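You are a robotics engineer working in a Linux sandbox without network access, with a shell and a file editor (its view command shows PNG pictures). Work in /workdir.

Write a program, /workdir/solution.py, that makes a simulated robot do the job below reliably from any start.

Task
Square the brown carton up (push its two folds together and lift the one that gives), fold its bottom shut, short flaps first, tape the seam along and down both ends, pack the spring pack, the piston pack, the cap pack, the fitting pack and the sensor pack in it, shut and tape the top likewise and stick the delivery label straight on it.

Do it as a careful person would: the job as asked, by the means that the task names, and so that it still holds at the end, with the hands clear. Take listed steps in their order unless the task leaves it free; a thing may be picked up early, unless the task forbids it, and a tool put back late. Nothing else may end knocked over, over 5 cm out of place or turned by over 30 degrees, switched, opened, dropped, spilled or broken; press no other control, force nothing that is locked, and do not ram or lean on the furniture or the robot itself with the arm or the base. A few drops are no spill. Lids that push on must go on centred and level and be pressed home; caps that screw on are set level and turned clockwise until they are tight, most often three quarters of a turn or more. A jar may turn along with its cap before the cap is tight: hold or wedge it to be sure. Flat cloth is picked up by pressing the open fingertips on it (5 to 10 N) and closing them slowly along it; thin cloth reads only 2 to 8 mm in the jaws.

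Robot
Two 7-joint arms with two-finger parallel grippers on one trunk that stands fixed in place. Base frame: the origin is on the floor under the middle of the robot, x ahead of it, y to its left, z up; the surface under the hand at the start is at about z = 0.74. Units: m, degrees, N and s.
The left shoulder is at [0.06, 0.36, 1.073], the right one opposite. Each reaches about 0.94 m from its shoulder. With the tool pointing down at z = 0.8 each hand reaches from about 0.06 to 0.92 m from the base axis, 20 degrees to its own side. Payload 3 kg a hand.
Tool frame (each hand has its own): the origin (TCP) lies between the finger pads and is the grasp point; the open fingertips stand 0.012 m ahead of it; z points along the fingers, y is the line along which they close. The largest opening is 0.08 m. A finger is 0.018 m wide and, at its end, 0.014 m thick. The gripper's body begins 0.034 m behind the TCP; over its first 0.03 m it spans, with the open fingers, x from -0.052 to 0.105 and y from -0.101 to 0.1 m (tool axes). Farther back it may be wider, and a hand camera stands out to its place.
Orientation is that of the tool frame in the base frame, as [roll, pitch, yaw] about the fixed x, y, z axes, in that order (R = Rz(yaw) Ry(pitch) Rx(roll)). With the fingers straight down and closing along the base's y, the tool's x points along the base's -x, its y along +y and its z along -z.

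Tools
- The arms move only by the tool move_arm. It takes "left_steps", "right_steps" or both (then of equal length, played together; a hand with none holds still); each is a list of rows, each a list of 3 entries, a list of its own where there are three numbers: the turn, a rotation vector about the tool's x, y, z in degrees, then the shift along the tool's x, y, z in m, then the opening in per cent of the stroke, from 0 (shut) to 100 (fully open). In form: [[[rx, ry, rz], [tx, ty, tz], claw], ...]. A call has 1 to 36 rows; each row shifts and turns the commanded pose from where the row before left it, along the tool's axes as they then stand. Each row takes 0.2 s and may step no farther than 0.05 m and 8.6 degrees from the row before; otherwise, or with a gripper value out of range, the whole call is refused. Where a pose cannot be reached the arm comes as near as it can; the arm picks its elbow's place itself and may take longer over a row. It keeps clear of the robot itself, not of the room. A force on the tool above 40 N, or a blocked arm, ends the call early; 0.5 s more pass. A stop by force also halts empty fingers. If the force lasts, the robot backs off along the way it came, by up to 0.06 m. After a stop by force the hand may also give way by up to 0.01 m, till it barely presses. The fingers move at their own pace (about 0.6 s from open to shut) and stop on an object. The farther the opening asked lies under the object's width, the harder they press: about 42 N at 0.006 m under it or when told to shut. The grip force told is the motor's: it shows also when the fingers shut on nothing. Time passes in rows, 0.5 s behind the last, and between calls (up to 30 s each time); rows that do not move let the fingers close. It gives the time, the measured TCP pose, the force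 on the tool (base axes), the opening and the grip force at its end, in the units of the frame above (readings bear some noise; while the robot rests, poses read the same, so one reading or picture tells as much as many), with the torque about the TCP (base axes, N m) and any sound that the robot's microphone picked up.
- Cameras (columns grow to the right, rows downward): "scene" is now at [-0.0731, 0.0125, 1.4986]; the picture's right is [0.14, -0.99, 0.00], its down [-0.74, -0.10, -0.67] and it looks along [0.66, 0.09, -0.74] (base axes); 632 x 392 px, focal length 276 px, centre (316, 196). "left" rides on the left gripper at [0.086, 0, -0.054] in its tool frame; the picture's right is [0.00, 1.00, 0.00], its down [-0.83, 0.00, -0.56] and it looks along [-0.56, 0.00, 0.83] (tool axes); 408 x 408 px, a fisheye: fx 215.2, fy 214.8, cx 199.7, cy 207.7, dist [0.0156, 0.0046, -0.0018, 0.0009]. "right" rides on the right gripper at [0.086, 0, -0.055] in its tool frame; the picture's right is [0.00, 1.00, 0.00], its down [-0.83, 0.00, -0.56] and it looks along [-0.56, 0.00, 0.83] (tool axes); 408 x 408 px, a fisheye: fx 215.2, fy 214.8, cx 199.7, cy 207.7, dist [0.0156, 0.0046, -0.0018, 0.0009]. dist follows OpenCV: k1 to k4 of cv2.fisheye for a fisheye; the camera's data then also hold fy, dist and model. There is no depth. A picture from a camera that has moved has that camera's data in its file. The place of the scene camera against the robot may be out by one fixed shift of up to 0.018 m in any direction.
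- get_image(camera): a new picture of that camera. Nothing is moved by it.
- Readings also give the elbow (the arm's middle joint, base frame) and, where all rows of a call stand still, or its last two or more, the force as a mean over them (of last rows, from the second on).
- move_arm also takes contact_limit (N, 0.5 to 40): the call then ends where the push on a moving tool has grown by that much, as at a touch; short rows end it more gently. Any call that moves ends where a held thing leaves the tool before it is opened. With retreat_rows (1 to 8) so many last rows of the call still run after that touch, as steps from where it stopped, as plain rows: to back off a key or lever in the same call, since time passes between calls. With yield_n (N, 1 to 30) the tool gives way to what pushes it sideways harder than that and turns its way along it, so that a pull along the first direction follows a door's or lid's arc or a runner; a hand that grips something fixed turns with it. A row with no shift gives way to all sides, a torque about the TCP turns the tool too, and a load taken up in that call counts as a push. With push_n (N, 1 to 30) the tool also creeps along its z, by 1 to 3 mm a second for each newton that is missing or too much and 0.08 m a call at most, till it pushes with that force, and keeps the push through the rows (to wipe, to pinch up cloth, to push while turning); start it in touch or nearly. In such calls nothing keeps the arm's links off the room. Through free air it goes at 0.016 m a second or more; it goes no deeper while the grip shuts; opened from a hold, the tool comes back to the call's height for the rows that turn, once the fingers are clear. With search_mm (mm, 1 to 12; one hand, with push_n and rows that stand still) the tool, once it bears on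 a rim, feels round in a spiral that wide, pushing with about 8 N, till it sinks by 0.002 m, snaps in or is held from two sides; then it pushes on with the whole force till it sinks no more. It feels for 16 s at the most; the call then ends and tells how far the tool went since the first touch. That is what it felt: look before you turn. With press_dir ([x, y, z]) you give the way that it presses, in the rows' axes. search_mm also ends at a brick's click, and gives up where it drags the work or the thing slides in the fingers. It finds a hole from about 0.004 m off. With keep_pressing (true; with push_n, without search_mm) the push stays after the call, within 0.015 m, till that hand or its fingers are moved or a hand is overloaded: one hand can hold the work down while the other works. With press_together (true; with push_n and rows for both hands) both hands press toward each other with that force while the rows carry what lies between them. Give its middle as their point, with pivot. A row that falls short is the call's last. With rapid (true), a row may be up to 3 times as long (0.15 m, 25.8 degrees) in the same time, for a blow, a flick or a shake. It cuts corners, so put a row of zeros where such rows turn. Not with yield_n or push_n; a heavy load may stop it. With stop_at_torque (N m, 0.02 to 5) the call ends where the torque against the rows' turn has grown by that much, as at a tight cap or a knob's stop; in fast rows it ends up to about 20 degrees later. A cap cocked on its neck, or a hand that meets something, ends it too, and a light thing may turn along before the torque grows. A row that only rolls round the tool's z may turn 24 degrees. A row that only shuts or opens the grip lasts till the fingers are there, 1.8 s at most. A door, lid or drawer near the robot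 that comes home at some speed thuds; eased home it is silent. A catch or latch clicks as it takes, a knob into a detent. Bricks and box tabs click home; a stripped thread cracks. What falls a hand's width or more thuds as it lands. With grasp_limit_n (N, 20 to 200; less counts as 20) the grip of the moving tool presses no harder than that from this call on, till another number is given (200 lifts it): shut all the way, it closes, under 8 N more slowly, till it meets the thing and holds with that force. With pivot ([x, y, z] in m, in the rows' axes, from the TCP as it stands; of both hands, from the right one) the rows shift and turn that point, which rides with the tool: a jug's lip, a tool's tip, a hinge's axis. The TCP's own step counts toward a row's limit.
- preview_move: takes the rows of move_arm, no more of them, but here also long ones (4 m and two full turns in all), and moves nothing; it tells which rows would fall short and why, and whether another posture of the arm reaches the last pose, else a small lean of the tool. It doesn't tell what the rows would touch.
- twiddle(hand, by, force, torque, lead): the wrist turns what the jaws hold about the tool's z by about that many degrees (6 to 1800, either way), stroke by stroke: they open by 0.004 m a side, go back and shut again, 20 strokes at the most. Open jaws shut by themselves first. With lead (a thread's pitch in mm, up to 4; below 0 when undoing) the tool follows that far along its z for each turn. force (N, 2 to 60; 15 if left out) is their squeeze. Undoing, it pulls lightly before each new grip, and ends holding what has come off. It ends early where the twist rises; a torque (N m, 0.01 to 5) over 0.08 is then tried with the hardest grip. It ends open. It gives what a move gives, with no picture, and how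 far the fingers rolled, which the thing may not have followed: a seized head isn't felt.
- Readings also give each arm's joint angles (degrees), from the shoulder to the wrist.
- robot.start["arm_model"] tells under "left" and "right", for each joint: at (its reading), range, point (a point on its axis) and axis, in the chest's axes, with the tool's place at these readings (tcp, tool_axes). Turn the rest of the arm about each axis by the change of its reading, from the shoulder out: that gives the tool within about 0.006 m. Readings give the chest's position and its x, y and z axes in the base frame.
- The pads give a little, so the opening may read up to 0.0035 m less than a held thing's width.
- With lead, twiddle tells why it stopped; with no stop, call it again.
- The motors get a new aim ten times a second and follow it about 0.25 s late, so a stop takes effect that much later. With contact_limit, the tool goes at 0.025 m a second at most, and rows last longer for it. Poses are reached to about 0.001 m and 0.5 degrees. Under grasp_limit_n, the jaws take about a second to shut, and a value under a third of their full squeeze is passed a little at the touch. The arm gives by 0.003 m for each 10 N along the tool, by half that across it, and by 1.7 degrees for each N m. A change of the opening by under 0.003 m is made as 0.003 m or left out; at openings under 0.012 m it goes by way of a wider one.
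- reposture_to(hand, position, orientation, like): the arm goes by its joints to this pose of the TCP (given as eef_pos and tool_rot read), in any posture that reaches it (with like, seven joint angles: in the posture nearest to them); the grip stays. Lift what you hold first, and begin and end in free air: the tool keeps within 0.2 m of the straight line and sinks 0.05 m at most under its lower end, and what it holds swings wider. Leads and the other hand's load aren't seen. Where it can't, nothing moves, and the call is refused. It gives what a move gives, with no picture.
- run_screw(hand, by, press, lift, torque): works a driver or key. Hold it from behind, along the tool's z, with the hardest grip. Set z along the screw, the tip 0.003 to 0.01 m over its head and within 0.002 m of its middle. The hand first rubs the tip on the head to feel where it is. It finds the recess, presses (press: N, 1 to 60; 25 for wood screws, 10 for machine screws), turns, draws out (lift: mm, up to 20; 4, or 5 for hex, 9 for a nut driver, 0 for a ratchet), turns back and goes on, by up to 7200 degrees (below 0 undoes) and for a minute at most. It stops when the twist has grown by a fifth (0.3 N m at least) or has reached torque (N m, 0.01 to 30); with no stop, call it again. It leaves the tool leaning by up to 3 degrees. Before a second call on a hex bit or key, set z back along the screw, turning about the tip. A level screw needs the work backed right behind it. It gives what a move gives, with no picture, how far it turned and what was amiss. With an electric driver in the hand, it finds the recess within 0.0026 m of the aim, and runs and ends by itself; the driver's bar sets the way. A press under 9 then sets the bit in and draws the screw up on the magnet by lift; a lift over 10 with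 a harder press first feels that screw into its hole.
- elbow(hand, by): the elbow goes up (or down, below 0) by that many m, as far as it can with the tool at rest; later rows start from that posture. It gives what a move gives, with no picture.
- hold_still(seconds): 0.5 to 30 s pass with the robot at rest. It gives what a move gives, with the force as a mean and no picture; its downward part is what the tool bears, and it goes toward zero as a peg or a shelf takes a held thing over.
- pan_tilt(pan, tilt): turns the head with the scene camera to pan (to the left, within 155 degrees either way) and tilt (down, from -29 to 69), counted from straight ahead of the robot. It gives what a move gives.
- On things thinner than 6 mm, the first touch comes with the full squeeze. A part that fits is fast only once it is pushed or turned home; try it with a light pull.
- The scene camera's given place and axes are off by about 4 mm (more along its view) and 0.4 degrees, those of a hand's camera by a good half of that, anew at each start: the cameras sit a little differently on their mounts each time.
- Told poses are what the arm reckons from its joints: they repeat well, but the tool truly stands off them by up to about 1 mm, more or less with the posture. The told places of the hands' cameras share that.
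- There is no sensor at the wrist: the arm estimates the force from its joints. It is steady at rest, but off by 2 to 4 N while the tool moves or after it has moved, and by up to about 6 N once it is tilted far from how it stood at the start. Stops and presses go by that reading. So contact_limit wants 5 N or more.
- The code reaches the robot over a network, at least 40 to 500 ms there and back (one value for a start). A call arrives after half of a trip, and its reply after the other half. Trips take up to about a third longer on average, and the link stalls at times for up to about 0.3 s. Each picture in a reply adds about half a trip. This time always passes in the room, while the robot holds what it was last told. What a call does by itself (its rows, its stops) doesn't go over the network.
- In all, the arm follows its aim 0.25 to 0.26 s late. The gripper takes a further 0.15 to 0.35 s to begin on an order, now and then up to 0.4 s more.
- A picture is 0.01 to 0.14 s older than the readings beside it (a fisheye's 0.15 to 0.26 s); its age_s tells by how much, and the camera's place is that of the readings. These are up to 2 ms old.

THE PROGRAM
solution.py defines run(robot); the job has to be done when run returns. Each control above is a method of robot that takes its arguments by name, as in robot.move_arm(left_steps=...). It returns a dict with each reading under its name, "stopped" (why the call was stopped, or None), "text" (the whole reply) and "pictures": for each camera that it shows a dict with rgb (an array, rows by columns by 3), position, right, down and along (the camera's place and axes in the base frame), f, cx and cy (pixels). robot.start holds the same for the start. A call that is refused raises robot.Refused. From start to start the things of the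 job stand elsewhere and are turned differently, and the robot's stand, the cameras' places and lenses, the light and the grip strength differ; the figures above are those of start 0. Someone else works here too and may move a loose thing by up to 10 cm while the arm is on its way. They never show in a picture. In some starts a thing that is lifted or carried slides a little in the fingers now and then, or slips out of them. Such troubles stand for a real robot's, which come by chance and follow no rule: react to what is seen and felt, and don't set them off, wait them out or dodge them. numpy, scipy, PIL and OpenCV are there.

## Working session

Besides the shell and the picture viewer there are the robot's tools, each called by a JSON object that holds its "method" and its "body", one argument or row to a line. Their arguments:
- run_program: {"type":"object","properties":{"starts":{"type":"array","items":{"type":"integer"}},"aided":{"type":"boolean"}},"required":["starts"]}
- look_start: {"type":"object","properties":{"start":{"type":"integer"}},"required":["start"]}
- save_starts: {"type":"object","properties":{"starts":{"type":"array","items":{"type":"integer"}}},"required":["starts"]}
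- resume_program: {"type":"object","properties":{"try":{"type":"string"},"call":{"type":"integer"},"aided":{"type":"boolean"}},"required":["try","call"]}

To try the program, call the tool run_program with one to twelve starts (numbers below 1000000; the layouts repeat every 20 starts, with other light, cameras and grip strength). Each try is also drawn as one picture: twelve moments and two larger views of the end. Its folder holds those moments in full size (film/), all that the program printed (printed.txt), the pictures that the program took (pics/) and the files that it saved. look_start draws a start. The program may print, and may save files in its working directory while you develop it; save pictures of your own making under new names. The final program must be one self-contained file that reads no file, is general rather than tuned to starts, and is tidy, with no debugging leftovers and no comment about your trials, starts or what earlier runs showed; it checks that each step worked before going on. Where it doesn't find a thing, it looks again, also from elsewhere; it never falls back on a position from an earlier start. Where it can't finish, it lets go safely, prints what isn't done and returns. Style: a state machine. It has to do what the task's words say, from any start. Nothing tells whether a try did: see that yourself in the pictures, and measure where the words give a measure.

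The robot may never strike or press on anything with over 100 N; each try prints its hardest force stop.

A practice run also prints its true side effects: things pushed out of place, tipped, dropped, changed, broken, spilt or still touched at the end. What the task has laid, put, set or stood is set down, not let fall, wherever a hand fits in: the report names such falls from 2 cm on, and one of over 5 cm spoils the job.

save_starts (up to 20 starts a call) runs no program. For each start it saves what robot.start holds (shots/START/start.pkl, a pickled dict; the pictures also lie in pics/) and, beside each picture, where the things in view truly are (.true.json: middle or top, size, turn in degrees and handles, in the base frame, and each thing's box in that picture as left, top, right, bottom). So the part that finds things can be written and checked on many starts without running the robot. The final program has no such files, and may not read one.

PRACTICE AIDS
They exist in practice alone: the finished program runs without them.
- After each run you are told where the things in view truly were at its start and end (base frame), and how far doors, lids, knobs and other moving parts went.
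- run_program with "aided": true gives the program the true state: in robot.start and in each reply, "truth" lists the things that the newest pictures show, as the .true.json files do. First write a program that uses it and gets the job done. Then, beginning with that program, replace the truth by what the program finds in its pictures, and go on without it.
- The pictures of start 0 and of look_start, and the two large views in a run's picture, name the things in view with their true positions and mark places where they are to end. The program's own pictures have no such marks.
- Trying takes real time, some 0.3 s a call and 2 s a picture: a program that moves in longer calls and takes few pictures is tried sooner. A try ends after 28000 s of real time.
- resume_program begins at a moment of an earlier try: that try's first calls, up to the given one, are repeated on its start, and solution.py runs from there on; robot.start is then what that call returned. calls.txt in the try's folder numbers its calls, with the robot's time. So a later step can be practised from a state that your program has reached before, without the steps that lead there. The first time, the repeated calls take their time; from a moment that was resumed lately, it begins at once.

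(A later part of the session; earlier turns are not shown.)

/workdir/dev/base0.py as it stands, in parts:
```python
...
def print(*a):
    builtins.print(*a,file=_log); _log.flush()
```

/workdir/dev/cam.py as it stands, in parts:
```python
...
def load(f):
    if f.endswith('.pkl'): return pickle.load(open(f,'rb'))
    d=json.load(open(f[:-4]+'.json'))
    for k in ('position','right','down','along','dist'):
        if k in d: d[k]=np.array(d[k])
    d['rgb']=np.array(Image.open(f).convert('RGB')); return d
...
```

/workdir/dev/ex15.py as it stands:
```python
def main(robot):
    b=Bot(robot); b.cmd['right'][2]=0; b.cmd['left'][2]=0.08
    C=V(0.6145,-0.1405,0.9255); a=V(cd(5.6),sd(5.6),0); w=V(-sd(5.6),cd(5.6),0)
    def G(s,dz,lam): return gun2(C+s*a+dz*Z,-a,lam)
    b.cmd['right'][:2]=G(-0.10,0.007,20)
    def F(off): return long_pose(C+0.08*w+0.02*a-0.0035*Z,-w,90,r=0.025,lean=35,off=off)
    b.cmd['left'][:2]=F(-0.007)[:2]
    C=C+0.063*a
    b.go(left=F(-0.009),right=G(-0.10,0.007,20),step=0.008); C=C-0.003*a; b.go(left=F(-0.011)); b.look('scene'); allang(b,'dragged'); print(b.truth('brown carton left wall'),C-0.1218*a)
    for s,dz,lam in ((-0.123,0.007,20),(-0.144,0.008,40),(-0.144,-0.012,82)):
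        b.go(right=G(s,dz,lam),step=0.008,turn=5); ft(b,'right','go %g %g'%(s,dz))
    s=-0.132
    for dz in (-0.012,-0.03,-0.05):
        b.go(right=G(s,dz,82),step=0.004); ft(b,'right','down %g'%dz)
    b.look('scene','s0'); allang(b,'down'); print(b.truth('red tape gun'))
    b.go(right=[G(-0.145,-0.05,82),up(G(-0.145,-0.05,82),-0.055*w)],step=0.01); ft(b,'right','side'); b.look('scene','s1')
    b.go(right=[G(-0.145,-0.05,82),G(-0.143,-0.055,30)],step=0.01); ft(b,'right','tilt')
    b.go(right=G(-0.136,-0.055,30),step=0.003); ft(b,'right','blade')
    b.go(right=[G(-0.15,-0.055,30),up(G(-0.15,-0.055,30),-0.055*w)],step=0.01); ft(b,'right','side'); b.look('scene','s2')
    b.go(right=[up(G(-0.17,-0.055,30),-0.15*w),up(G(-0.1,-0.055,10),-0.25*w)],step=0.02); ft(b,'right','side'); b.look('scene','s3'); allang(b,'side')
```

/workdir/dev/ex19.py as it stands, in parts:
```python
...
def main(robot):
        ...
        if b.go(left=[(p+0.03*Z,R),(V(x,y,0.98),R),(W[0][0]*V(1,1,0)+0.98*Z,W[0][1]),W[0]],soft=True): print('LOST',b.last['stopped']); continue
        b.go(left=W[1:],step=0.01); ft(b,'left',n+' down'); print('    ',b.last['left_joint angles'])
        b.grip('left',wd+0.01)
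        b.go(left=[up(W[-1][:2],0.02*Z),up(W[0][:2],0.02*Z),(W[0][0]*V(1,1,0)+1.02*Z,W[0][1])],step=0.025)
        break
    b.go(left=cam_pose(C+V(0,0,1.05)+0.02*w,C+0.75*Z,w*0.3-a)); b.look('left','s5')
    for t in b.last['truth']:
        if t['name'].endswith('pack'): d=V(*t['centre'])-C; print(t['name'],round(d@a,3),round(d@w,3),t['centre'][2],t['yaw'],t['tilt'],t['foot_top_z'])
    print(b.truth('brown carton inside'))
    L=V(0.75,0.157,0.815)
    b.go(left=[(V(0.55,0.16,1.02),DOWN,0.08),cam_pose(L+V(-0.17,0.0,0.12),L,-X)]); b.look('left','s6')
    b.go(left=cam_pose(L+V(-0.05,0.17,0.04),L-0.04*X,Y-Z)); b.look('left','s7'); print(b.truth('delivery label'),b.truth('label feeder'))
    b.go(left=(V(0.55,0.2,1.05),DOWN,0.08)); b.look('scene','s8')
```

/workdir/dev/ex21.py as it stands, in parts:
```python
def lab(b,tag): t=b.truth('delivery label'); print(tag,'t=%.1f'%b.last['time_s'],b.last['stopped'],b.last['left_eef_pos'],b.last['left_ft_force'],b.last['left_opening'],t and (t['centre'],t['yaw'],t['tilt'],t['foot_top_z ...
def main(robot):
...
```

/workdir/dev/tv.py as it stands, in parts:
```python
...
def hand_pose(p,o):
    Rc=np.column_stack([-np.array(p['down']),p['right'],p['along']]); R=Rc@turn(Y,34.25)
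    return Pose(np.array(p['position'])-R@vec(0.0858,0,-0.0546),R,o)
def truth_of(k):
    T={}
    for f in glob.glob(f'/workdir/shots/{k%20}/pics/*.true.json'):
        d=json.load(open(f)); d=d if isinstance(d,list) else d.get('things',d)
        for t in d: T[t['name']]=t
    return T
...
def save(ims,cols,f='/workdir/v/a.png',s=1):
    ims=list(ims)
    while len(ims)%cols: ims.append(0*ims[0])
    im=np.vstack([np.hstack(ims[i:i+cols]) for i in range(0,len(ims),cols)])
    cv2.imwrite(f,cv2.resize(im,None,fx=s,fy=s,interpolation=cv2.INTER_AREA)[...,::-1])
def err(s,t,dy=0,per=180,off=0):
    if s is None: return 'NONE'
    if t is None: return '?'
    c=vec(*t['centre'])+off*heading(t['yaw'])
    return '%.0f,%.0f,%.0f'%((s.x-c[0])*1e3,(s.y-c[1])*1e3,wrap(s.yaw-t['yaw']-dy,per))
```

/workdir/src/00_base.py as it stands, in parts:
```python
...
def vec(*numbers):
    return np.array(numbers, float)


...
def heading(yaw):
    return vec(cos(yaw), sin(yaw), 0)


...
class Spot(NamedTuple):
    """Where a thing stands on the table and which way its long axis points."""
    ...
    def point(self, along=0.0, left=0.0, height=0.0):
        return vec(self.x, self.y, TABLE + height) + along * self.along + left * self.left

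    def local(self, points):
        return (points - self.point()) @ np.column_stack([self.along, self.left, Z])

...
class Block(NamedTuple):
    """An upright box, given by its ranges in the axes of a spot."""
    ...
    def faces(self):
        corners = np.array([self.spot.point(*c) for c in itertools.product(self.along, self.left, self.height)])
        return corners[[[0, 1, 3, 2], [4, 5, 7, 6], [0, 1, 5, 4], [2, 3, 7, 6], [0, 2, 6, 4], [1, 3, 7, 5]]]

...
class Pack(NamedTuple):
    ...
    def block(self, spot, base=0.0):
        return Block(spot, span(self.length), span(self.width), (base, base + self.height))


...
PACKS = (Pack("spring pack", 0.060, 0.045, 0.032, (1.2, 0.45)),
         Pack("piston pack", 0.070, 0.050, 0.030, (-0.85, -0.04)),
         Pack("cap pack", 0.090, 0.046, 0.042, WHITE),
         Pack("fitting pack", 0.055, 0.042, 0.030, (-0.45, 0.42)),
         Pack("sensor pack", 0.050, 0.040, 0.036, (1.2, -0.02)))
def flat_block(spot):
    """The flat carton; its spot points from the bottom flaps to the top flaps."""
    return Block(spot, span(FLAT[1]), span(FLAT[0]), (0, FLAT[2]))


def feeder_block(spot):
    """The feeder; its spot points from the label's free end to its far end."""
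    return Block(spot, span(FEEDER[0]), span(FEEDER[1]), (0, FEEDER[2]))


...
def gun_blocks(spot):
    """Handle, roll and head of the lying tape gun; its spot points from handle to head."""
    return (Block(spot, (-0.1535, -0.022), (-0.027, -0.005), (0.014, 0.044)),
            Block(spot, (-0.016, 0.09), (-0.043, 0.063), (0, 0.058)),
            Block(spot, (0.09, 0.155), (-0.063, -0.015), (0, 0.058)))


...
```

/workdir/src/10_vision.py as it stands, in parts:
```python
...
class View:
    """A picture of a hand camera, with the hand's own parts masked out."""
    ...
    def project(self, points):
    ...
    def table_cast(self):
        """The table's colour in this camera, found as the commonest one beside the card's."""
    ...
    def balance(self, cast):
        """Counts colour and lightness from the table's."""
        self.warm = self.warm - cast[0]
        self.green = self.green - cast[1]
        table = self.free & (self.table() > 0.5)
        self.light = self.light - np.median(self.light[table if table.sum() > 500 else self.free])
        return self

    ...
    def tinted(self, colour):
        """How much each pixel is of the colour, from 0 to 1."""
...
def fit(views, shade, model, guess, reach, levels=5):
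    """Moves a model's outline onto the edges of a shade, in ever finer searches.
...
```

```bash
cd /workdir; cat dev/kin.py dev/coll.py; cat > /tmp/t2.py <<'EOF'
exec(open('/workdir/dev/tv.py').read())
sets=[]
for d in sorted(glob.glob('/workdir/runs/052*')):
    ps=[pickle.load(open(d+'/a_%s.pkl'%h,'rb')) for h in 'lr']; sets.append((int(d[-2:]),[View(p,hand_pose(p,.08)) for p in ps]))
ims=[]
for k,vs in sets:
    T=truth_of(k)
    for v in vs: v.balance(v.table_cast())
    v=vs[0]
    for p in PACKS:
        t=T[p.name]; s=Spot(*t['centre'][:2],t['yaw'])
        c=v.project(s.point(0,0,.02)).astype(int); x0,y0=np.clip(c-25,0,350)
        rgb=np.clip(v.picture['rgb']*1.3,0,255).astype(np.uint8)[y0:y0+50,x0:x0+50]
        sh=np.dstack([(v.tinted(p.colour)*255).astype(np.uint8)]*3)[y0:y0+50,x0:x0+50]
        ims+= [cv2.resize(np.vstack([rgb,sh]),None,fx=3,fy=3,interpolation=cv2.INTER_NEAREST)]
        val,q=fit(vs,lambda v:v.tinted(p.colour),lambda *a:p.block(Spot(*a)).faces(),s,(.008,.008,8))
        print(k,p.name,err(Spot(*val),t),round(q,2),end=' | ')
    print()
save(ims,10)
EOF
python3 /tmp/t2.py
```

```text
import pickle, math, numpy as np
from scipy.spatial.transform import Rotation as Rot
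_s=pickle.load(open('/workdir/shots/0/start.pkl','rb'))
CH=np.array([0,0,1.073])
def _rm(a,t):
    K=np.array([[0,-a[2],a[1]],[a[2],0,-a[0]],[-a[1],a[0],0]]); return np.eye(3)+math.sin(t)*K+(1-math.cos(t))*K@K
class Arm:
    def __init__(s,h):
        m=_s['arm_model'][h]; s.h=h
        s.q0=np.array(m['at']); s.lo,s.hi=np.array(m['range']).T
        s.pt=np.array(m['point'])+CH; s.ax=np.array(m['axis']); s.ax/=np.linalg.norm(s.ax,axis=1)[:,None]
        s.tcp=np.array(m['tcp'])+CH; s.R=Rot.from_matrix(np.array(m['tool_axes']).T).as_matrix()
    def fk(s,q):
        R=np.eye(3); t=np.zeros(3); P=[];A=[]
        for i in range(7):
            P.append(R@s.pt[i]+t); A.append(R@s.ax[i])
            M=_rm(s.ax[i],math.radians(q[i]-s.q0[i])); t=R@(s.pt[i]-M@s.pt[i])+t; R=R@M
        return R@s.tcp+t,R@s.R,np.array(P),np.array(A)
    def ik(s,p,R,q,it=60,pref=None,w=0.0):
        q=np.array(q,float)
        for _ in range(it):
            p1,R1,P,A=s.fk(q)
            e=np.r_[p-p1,0.3*Rot.from_matrix(R@R1.T).as_rotvec()]
            J=np.vstack([np.cross(A,p1-P).T,0.3*A.T])
            n=np.linalg.norm(e)
            if n<2e-4 and not w: break
            if n>0.08: e*=0.08/n
            free=np.ones(7,bool)
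            for k in range(3):
                Jf=J*free; Ji=Jf.T@np.linalg.inv(Jf@Jf.T+1e-4*np.eye(6)); d=np.degrees(Ji@e)
                if w:
                    mid=(s.lo+s.hi)/2; x=(q-mid)/((s.hi-s.lo)/2)
                    g=-20*x**7*w+(0 if pref is None else 0.1*w*(pref-q))
                    d+=((np.eye(7)-Ji@Jf)@(g*free))
                bad=((q+d<s.lo+1)&(d<0))|((q+d>s.hi-1)&(d>0))
                if not (bad&free).any(): break
                free&=~bad
            q=np.clip(q+d*free,s.lo+1,s.hi-1)
        p1,R1,P,A=s.fk(q)
        return q,np.linalg.norm(p-p1)+0.3*Rot.from_matrix(R@R1.T).magnitude()
    def margin(s,q): return np.minimum(q-s.lo,s.hi-q).min()
    def solutions(s,p,R,n=30,seed=0):
        rng=np.random.default_rng(seed); out=[]
        for i in range(n):
            q=s.q0+rng.normal(size=7)*[40,25,40,20,60,40,90] if i else s.q0
            q,e=s.ik(p,R,np.clip(q,s.lo+5,s.hi-5),40)
            if e>2e-3: continue
            q,e=s.ik(p,R,q,30,w=1); q,e=s.ik(p,R,q)
            if e<1e-3 and all(np.abs(q-o).max()>25 for o in out): out.append(q)
        return sorted(out,key=lambda q:-s.margin(q))
    def follow(s,poses,q,w=0.5,name=''):
        """continue from q through the poses; prints worst error, margin, lowest elbow and wrist"""
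        p0,R0,_,_=s.fk(q); worst=0; mg=99; le=lw=9; Q=[]
        for t in poses:
            p,R=t[0],t[1]
            rv=Rot.from_matrix(R0.T@R).as_rotvec(); k=max(1,math.ceil(np.linalg.norm(p-p0)/0.04),math.ceil(np.degrees(np.linalg.norm(rv))/8))
            for j in range(1,k+1):
                pp=p0+(p-p0)*j/k; RR=R0@Rot.from_rotvec(rv*j/k).as_matrix()
                q,e=s.ik(pp,RR,q,3,w=w); q,e=s.ik(pp,RR,q,15)
                P=s.fk(q)[2]; worst=max(worst,e); mg=min(mg,s.margin(q)); le=min(le,P[3,2]); lw=min(lw,P[4,2])
            p0,R0=p,R; Q.append(q)
        if name: print('%-28s %s err %.4f margin %3.0f elbow z %.2f wrist z %.2f q'%(name,s.h[0],worst,mg,le,lw),np.round(q).astype(int))
        return q,worst,mg,Q
ARM={h:Arm(h) for h in ('left','right')}
def V(*a): return np.array(a, float)
def unit(v): v=np.asarray(v,float); return v/np.linalg.norm(v)
def rot(axis, deg): return Rot.from_rotvec(unit(axis)*math.radians(deg)).as_matrix()
X,Y,Z=np.eye(3)
def frame(z, x):
    z=unit(z); x=unit(np.asarray(x,float)-z*np.dot(x,z)); return np.column_stack([x,np.cross(z,x),z])
def sd(t): return math.sin(math.radians(t))
def cd(t): return math.cos(math.radians(t))
from kin import *
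def boxpts(x,y,z,d=0.008):
    g=[np.linspace(a,b,max(2,int(np.ceil((b-a)/d))+1)) for a,b in (x,y,z)]
    P=np.stack(np.meshgrid(*g,indexing='ij'),-1).reshape(-1,3)
    m=np.zeros(len(P),bool)
    for i,(a,b) in enumerate((x,y,z)): m|=np.isclose(P[:,i],a)|np.isclose(P[:,i],b)
    return P[m]
PARTS=dict(body=np.vstack([boxpts((-.019,.019),(-.101,.101),(-.1,-.034)),boxpts((-.032,.032),(-.06,.06),(-.105,-.065))]),
 block=boxpts((-.052,-.028),(-.017,.017),(-.078,-.042)),cam=np.vstack([boxpts((.078,.107),(-.014,.014),(-.077,-.047)),boxpts((.02,.08),(-.008,.008),(-.09,-.07))]))
def seg(a,b,n=6): return a+np.linspace(0,1,n)[:,None]*(b-a)
def parts(h,q,o):
    p,R,P,A=ARM[h].fk(q); out={k:(v@R.T+p,0) for k,v in PARTS.items()}
    f=np.vstack([boxpts((-.009,.009),(o/2,o/2+.013),(-.005,.0125)),boxpts((-.009,.009),(o/2,o/2+.025),(-.034,-.018))])
    out['fing']=(np.vstack([f,f*[1,-1,1]])@R.T+p,0)
    an=np.linspace(0,2*np.pi,24); ring=np.array([[.044*np.cos(t),.044*np.sin(t),z] for t in an for z in np.arange(-.17,-.1,.013)])
    out['l7']=(ring@R.T+p,0)
    j7=p-.207*R[:,2]; j6=P[5]+A[5]*((j7-P[5])@A[5])
    out['l6']=(np.vstack([seg(j7+.01*R[:,2],j7-.02*R[:,2]),seg(j7,j6),seg(j6-.04*A[5],j6+.04*A[5])]),.052)
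    out['l5']=(seg(j6,P[3],10),.06)
    return out
def rect(o,u,v,ur,vr): return (o,u,v,ur,vr)
def drect(P,r):
    o,u,v,ur,vr=r; Q=P-o; a=Q@u; b=Q@v; n=Q@np.cross(u,v)
    return np.sqrt((a-np.clip(a,*ur))**2+(b-np.clip(b,*vr))**2+n**2)
def panels(C,a,long=-46,short=0):
    w=np.cross(Z,a); out={}
    for s,n in ((1,'L'),(-1,'R')):
        out['wall'+n]=rect(C+s*.0818*w,a,Z,(-.12,.12),(0,.104))
        out['flap'+n]=rect(C+s*.0818*w+.104*Z,a,Z*cd(long)-s*w*sd(long),(-.12,.12),(0,.08))
    for s,n in ((1,'F'),(-1,'N')):
        out['wall'+n]=rect(C+s*.1218*a,w,Z,(-.08,.08),(0,.1))
        out['flap'+n]=rect(C+s*.1218*a+.1*Z,w,Z*cd(short)-s*a*sd(short),(-.08,.08),(0,.08))
    return out
def clear(h,q,o,pan,n=3):
    res=[]
    for k,(P,r) in parts(h,q,o).items():
        for m,rc in pan.items(): res.append((round((drect(P,rc).min()-r-.0018)*1000),k+'-'+m))
    return sorted(res)[:n]
25 spring pack -1,-1,0 0.63 | 25 piston pack 1,0,0 0.97 | 25 cap pack 0,-1,0 0.99 | 25 fitting pack 0,0,0 0.9 | 25 sensor pack 0,-3,0 0.75 | 
28 spring pack 1,-1,-3 0.64 | 28 piston pack -1,0,0 0.91 | 28 cap pack 0,0,0 0.99 | 28 fitting pack 0,0,0 0.76 | 28 sensor pack 1,-2,-3 0.72 | 
30 spring pack -2,2,0 0.75 | 30 piston pack 1,3,-1 0.9 | 30 cap pack -1,1,0 0.98 | 30 fitting pack -2,3,0 0.76 | 30 sensor pack 0,4,0 0.58 | 
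32 spring pack -7,-1,-1 0.81 | 32 piston pack -5,-1,0 0.76 | 32 cap pack -5,-1,0 0.96 | 32 fitting pack -7,-1,0 0.72 | 32 sensor pack -7,0,0 0.86 | 
34 spring pack 3,-3,0 0.74 | 34 piston pack 3,-1,0 0.96 | 34 cap pack 3,-3,-1 0.96 | 34 fitting pack 3,-2,0 0.81 | 34 sensor pack 3,-3,0 0.86 | 
41 spring pack 0,-1,0 0.65 | 41 piston pack -1,-2,0 0.77 | 41 cap pack -1,-3,1 0.93 | 41 fitting pack 8,-4,0 0.41 | 41 sensor pack -1,-1,-1 0.34 | 
```

View /workdir/v/a.png

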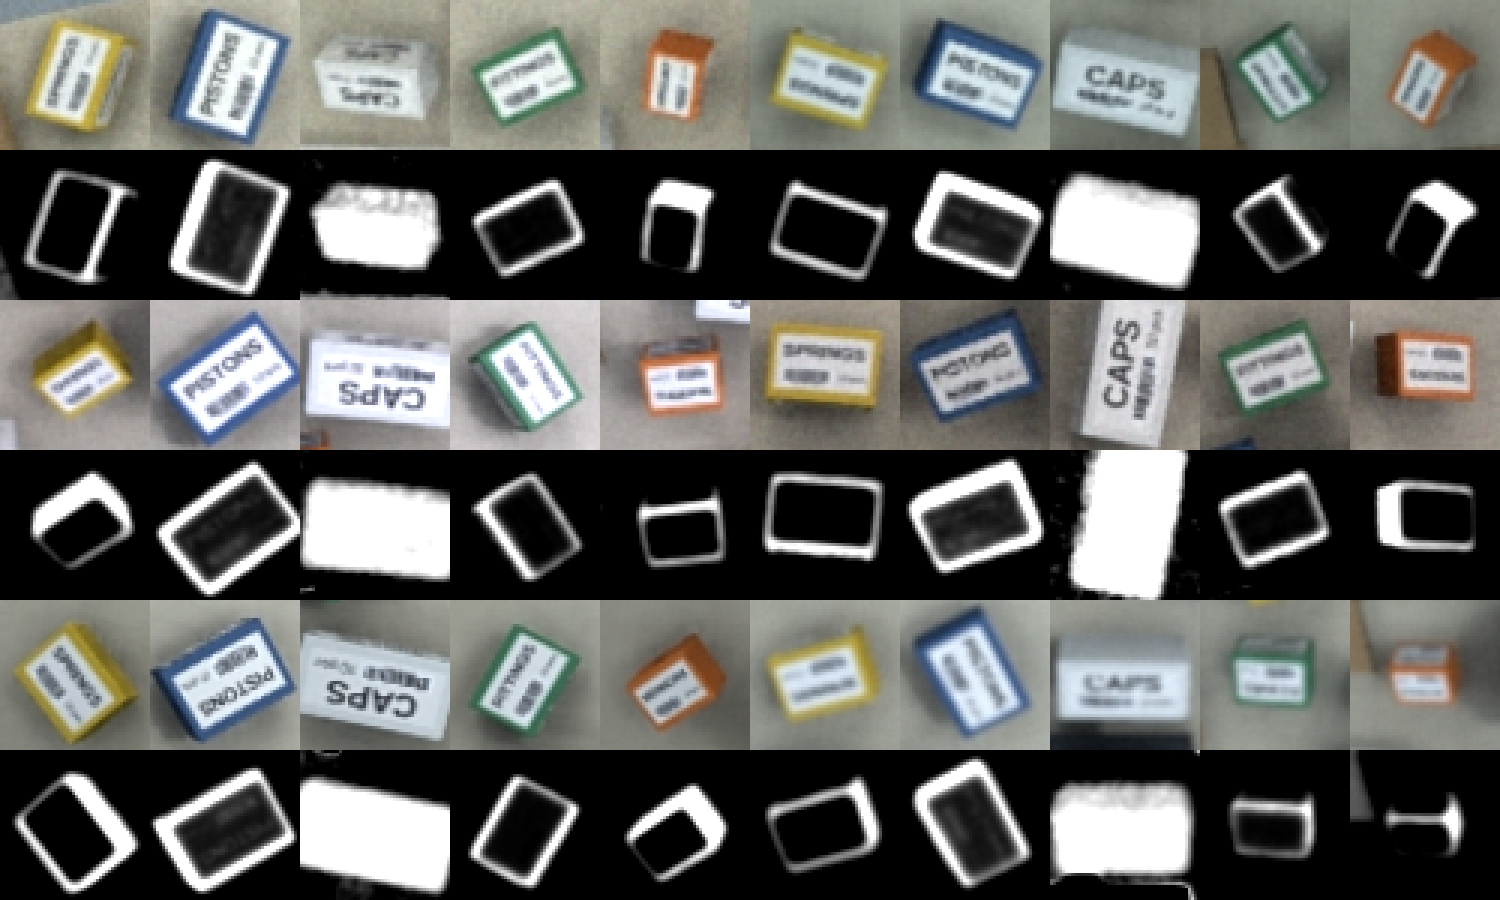

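```bash
cd /workdir; cat > /tmp/t3.py <<'EOF'
exec(open('/workdir/dev/tv.py').read())
ims=[]
for k in range(20):
    T=truth_of(k); g=T.get('red tape gun'); 
    sx,sy=(g['centre'][0]-.594,g['centre'][1]+.478) if g else (0,0)
    im=np.full((400,560,3),255,np.uint8)
    def P(p): return (int((0.55-p[1])*400),int((1.25-p[0])*400))
    def poly(b,c,t=1): cv2.polylines(im,[np.array([P(p) for p in b.faces()[5]])],True,c,t)
    poly(Block(Spot(sx,sy,0),(.39,1.09),(-.83,.47),(0,0)),(0,0,0)); poly(Block(Spot(sx,sy,0),(.8125,.92),(-.38,.04),(0,0)),(150,150,150))
    c=T['brown carton']; s=Spot(*(vec(*c['centre'])+.08*heading(c['yaw']))[:2],c['yaw']+90); poly(flat_block(s),(160,100,30),2)
    if g: [poly(b,(255,0,0)) for b in gun_blocks(Spot(*g['centre'][:2],g['yaw']))]
    f=T['label feeder']; l=T['delivery label']; fs=Spot(*f['centre'][:2],f['yaw']+90); poly(feeder_block(fs),(0,0,0),2)
    for p,col in zip(PACKS,[(200,200,0),(0,0,255),(120,120,120),(0,160,0),(255,120,0)]): t=T[p.name]; poly(p.block(Spot(*t['centre'][:2],t['yaw'])),col,2)
    cv2.drawMarker(im,P((.6,-.17)),(255,0,255)); cv2.putText(im,str(k),(5,30),0,1,(0,0,0),2)
    ims.append(im); print(k,round(sx,3),round(sy,3),g and g['yaw'],np.round(fs.local(vec(*l['centre'])),4),l['yaw']-f['yaw'],'feeder',np.round(fs,2),'flat',np.round(s,2))
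save(ims,5,s=.7)
EOF
python3 /tmp/t3.py
```

```text
0 0 0 None [-0.026 -0.     0.075] 0.0 feeder [0.69 0.22 0.  ] flat [ 0.57 -0.17  0.  ]
1 0 0 None [-0.026 -0.     0.075] 0.0 feeder [0.84 0.12 0.  ] flat [ 0.72 -0.27  0.  ]
2 0 0 None [-0.026 -0.     0.075] 0.0 feeder [0.76 0.2  0.  ] flat [ 0.62 -0.24  4.  ]Traceback (most recent call last):
  File "/tmp/t3.py", line 12, in <module>
    f=T['label feeder']; l=T['delivery label']; fs=Spot(*f['centre'][:2],f['yaw']+90); poly(feeder_block(fs),(0,0,0),2)
      ~^^^^^^^^^^^^^^^^
KeyError: 'label feeder'
```

View /workdir/v/a.png

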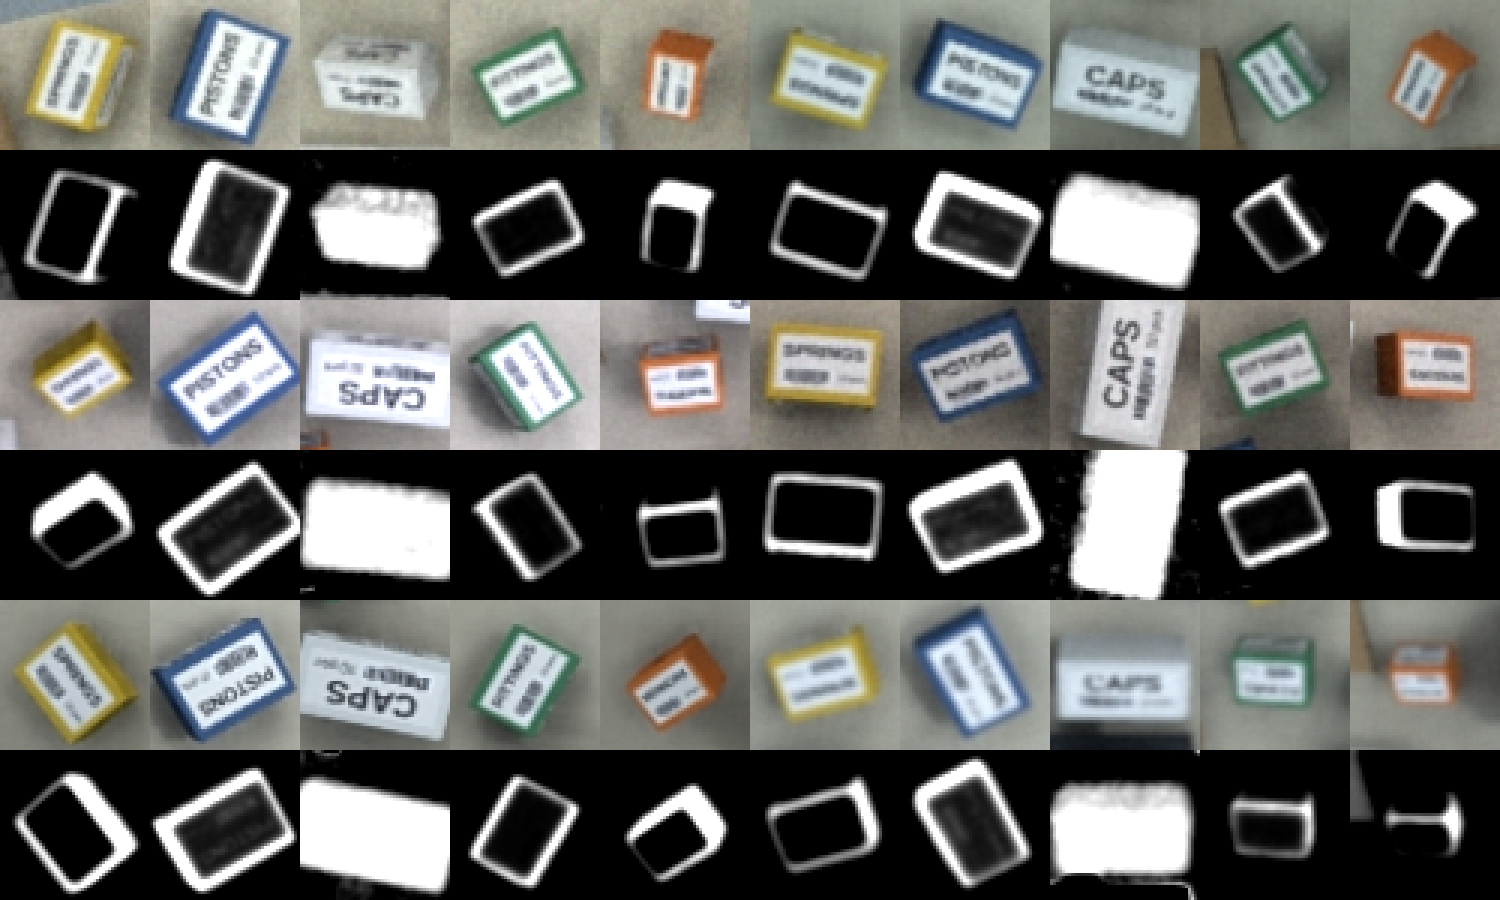

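```bash
cd /workdir; cat > /tmp/t4.py <<'EOF'
exec(open('/workdir/dev/tv.py').read())
for k in range(20):
    T=truth_of(k); print(k,[ (n,t['centre'][:2],t['yaw']) for n,t in T.items() if 'carton' not in n and 'pack' not in n])
EOF
python3 /tmp/t4.py; ls shots/0 shots/0/pics; ls runs/052_start25 runs/052_start25/pics | head -40
```

```text
0 [('delivery label', [0.665, 0.215], -90.0), ('label feeder', [0.691, 0.215], -90.0)]
1 [('delivery label', [0.815, 0.115], -90.0), ('label feeder', [0.841, 0.115], -90.0)]
2 [('delivery label', [0.729, 0.196], -90.0), ('label feeder', [0.755, 0.196], -90.0)]
3 [('delivery label', [0.815, 0.165], -90.0), ('red tape gun', [0.744, -0.528], 5.0)]
4 [('delivery label', [0.804, 0.301], -105.0)]
5 [('delivery label', [0.674, 0.148], -98.0), ('label feeder', [0.7, 0.145], -98.0)]
6 [('delivery label', [0.765, 0.065], -90.0), ('label feeder', [0.791, 0.065], -90.0)]
7 [('delivery label', [0.655, 0.17], -121.0), ('label feeder', [0.677, 0.156], -121.0)]
8 [('delivery label', [0.77, 0.056], -74.0), ('label feeder', [0.795, 0.063], -74.0)]
9 [('delivery label', [0.865, 0.069], -83.0), ('red tape gun', [0.694, -0.528], 5.0)]
10 [('delivery label', [0.691, 0.252], -78.0)]
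11 [('delivery label', [0.772, 0.035], -90.0)]
12 [('delivery label', [0.615, 0.215], -90.0), ('label feeder', [0.641, 0.215], -90.0)]
13 [('delivery label', [0.75, 0.157], -95.0), ('label feeder', [0.775, 0.155], -95.0)]
14 [('delivery label', [0.672, 0.116], -66.0), ('label feeder', [0.696, 0.127], -66.0)]
15 [('delivery label', [0.765, 0.165], -90.0), ('label feeder', [0.791, 0.165], -90.0)]
16 [('delivery label', [0.82, 0.114], -78.0), ('label feeder', [0.845, 0.119], -78.0)]
17 [('delivery label', [0.737, 0.193], -73.0), ('label feeder', [0.762, 0.201], -73.0)]
18 [('delivery label', [0.743, 0.232], -79.0)]
19 [('delivery label', [0.762, 0.126], -102.0), ('label feeder', [0.787, 0.12], -102.0)]
shots/0:
pics
start.pkl

shots/0/pics:
000_left.json
000_left.png
000_left.true.json
000_right.json
000_right.png
000_right.true.json
000_scene.json
000_scene.png
000_scene.true.json
runs/052_start25:
a_l.pkl
a_r.pkl
b_l.pkl
b_r.pkl
c_l.pkl
c_r.pkl
calls.txt
film
film.png
log.txt
pics
printed.txt
solution.py

runs/052_start25/pics:
000_left.json
000_left.png
000_right.json
000_right.png
000_scene.json
000_scene.png
002_left.json
002_left.png
003_right.json
003_right.png
007_left.json
007_left.png
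008_right.json
008_right.png
012_left.json
012_left.png
013_right.json
013_right.png
```

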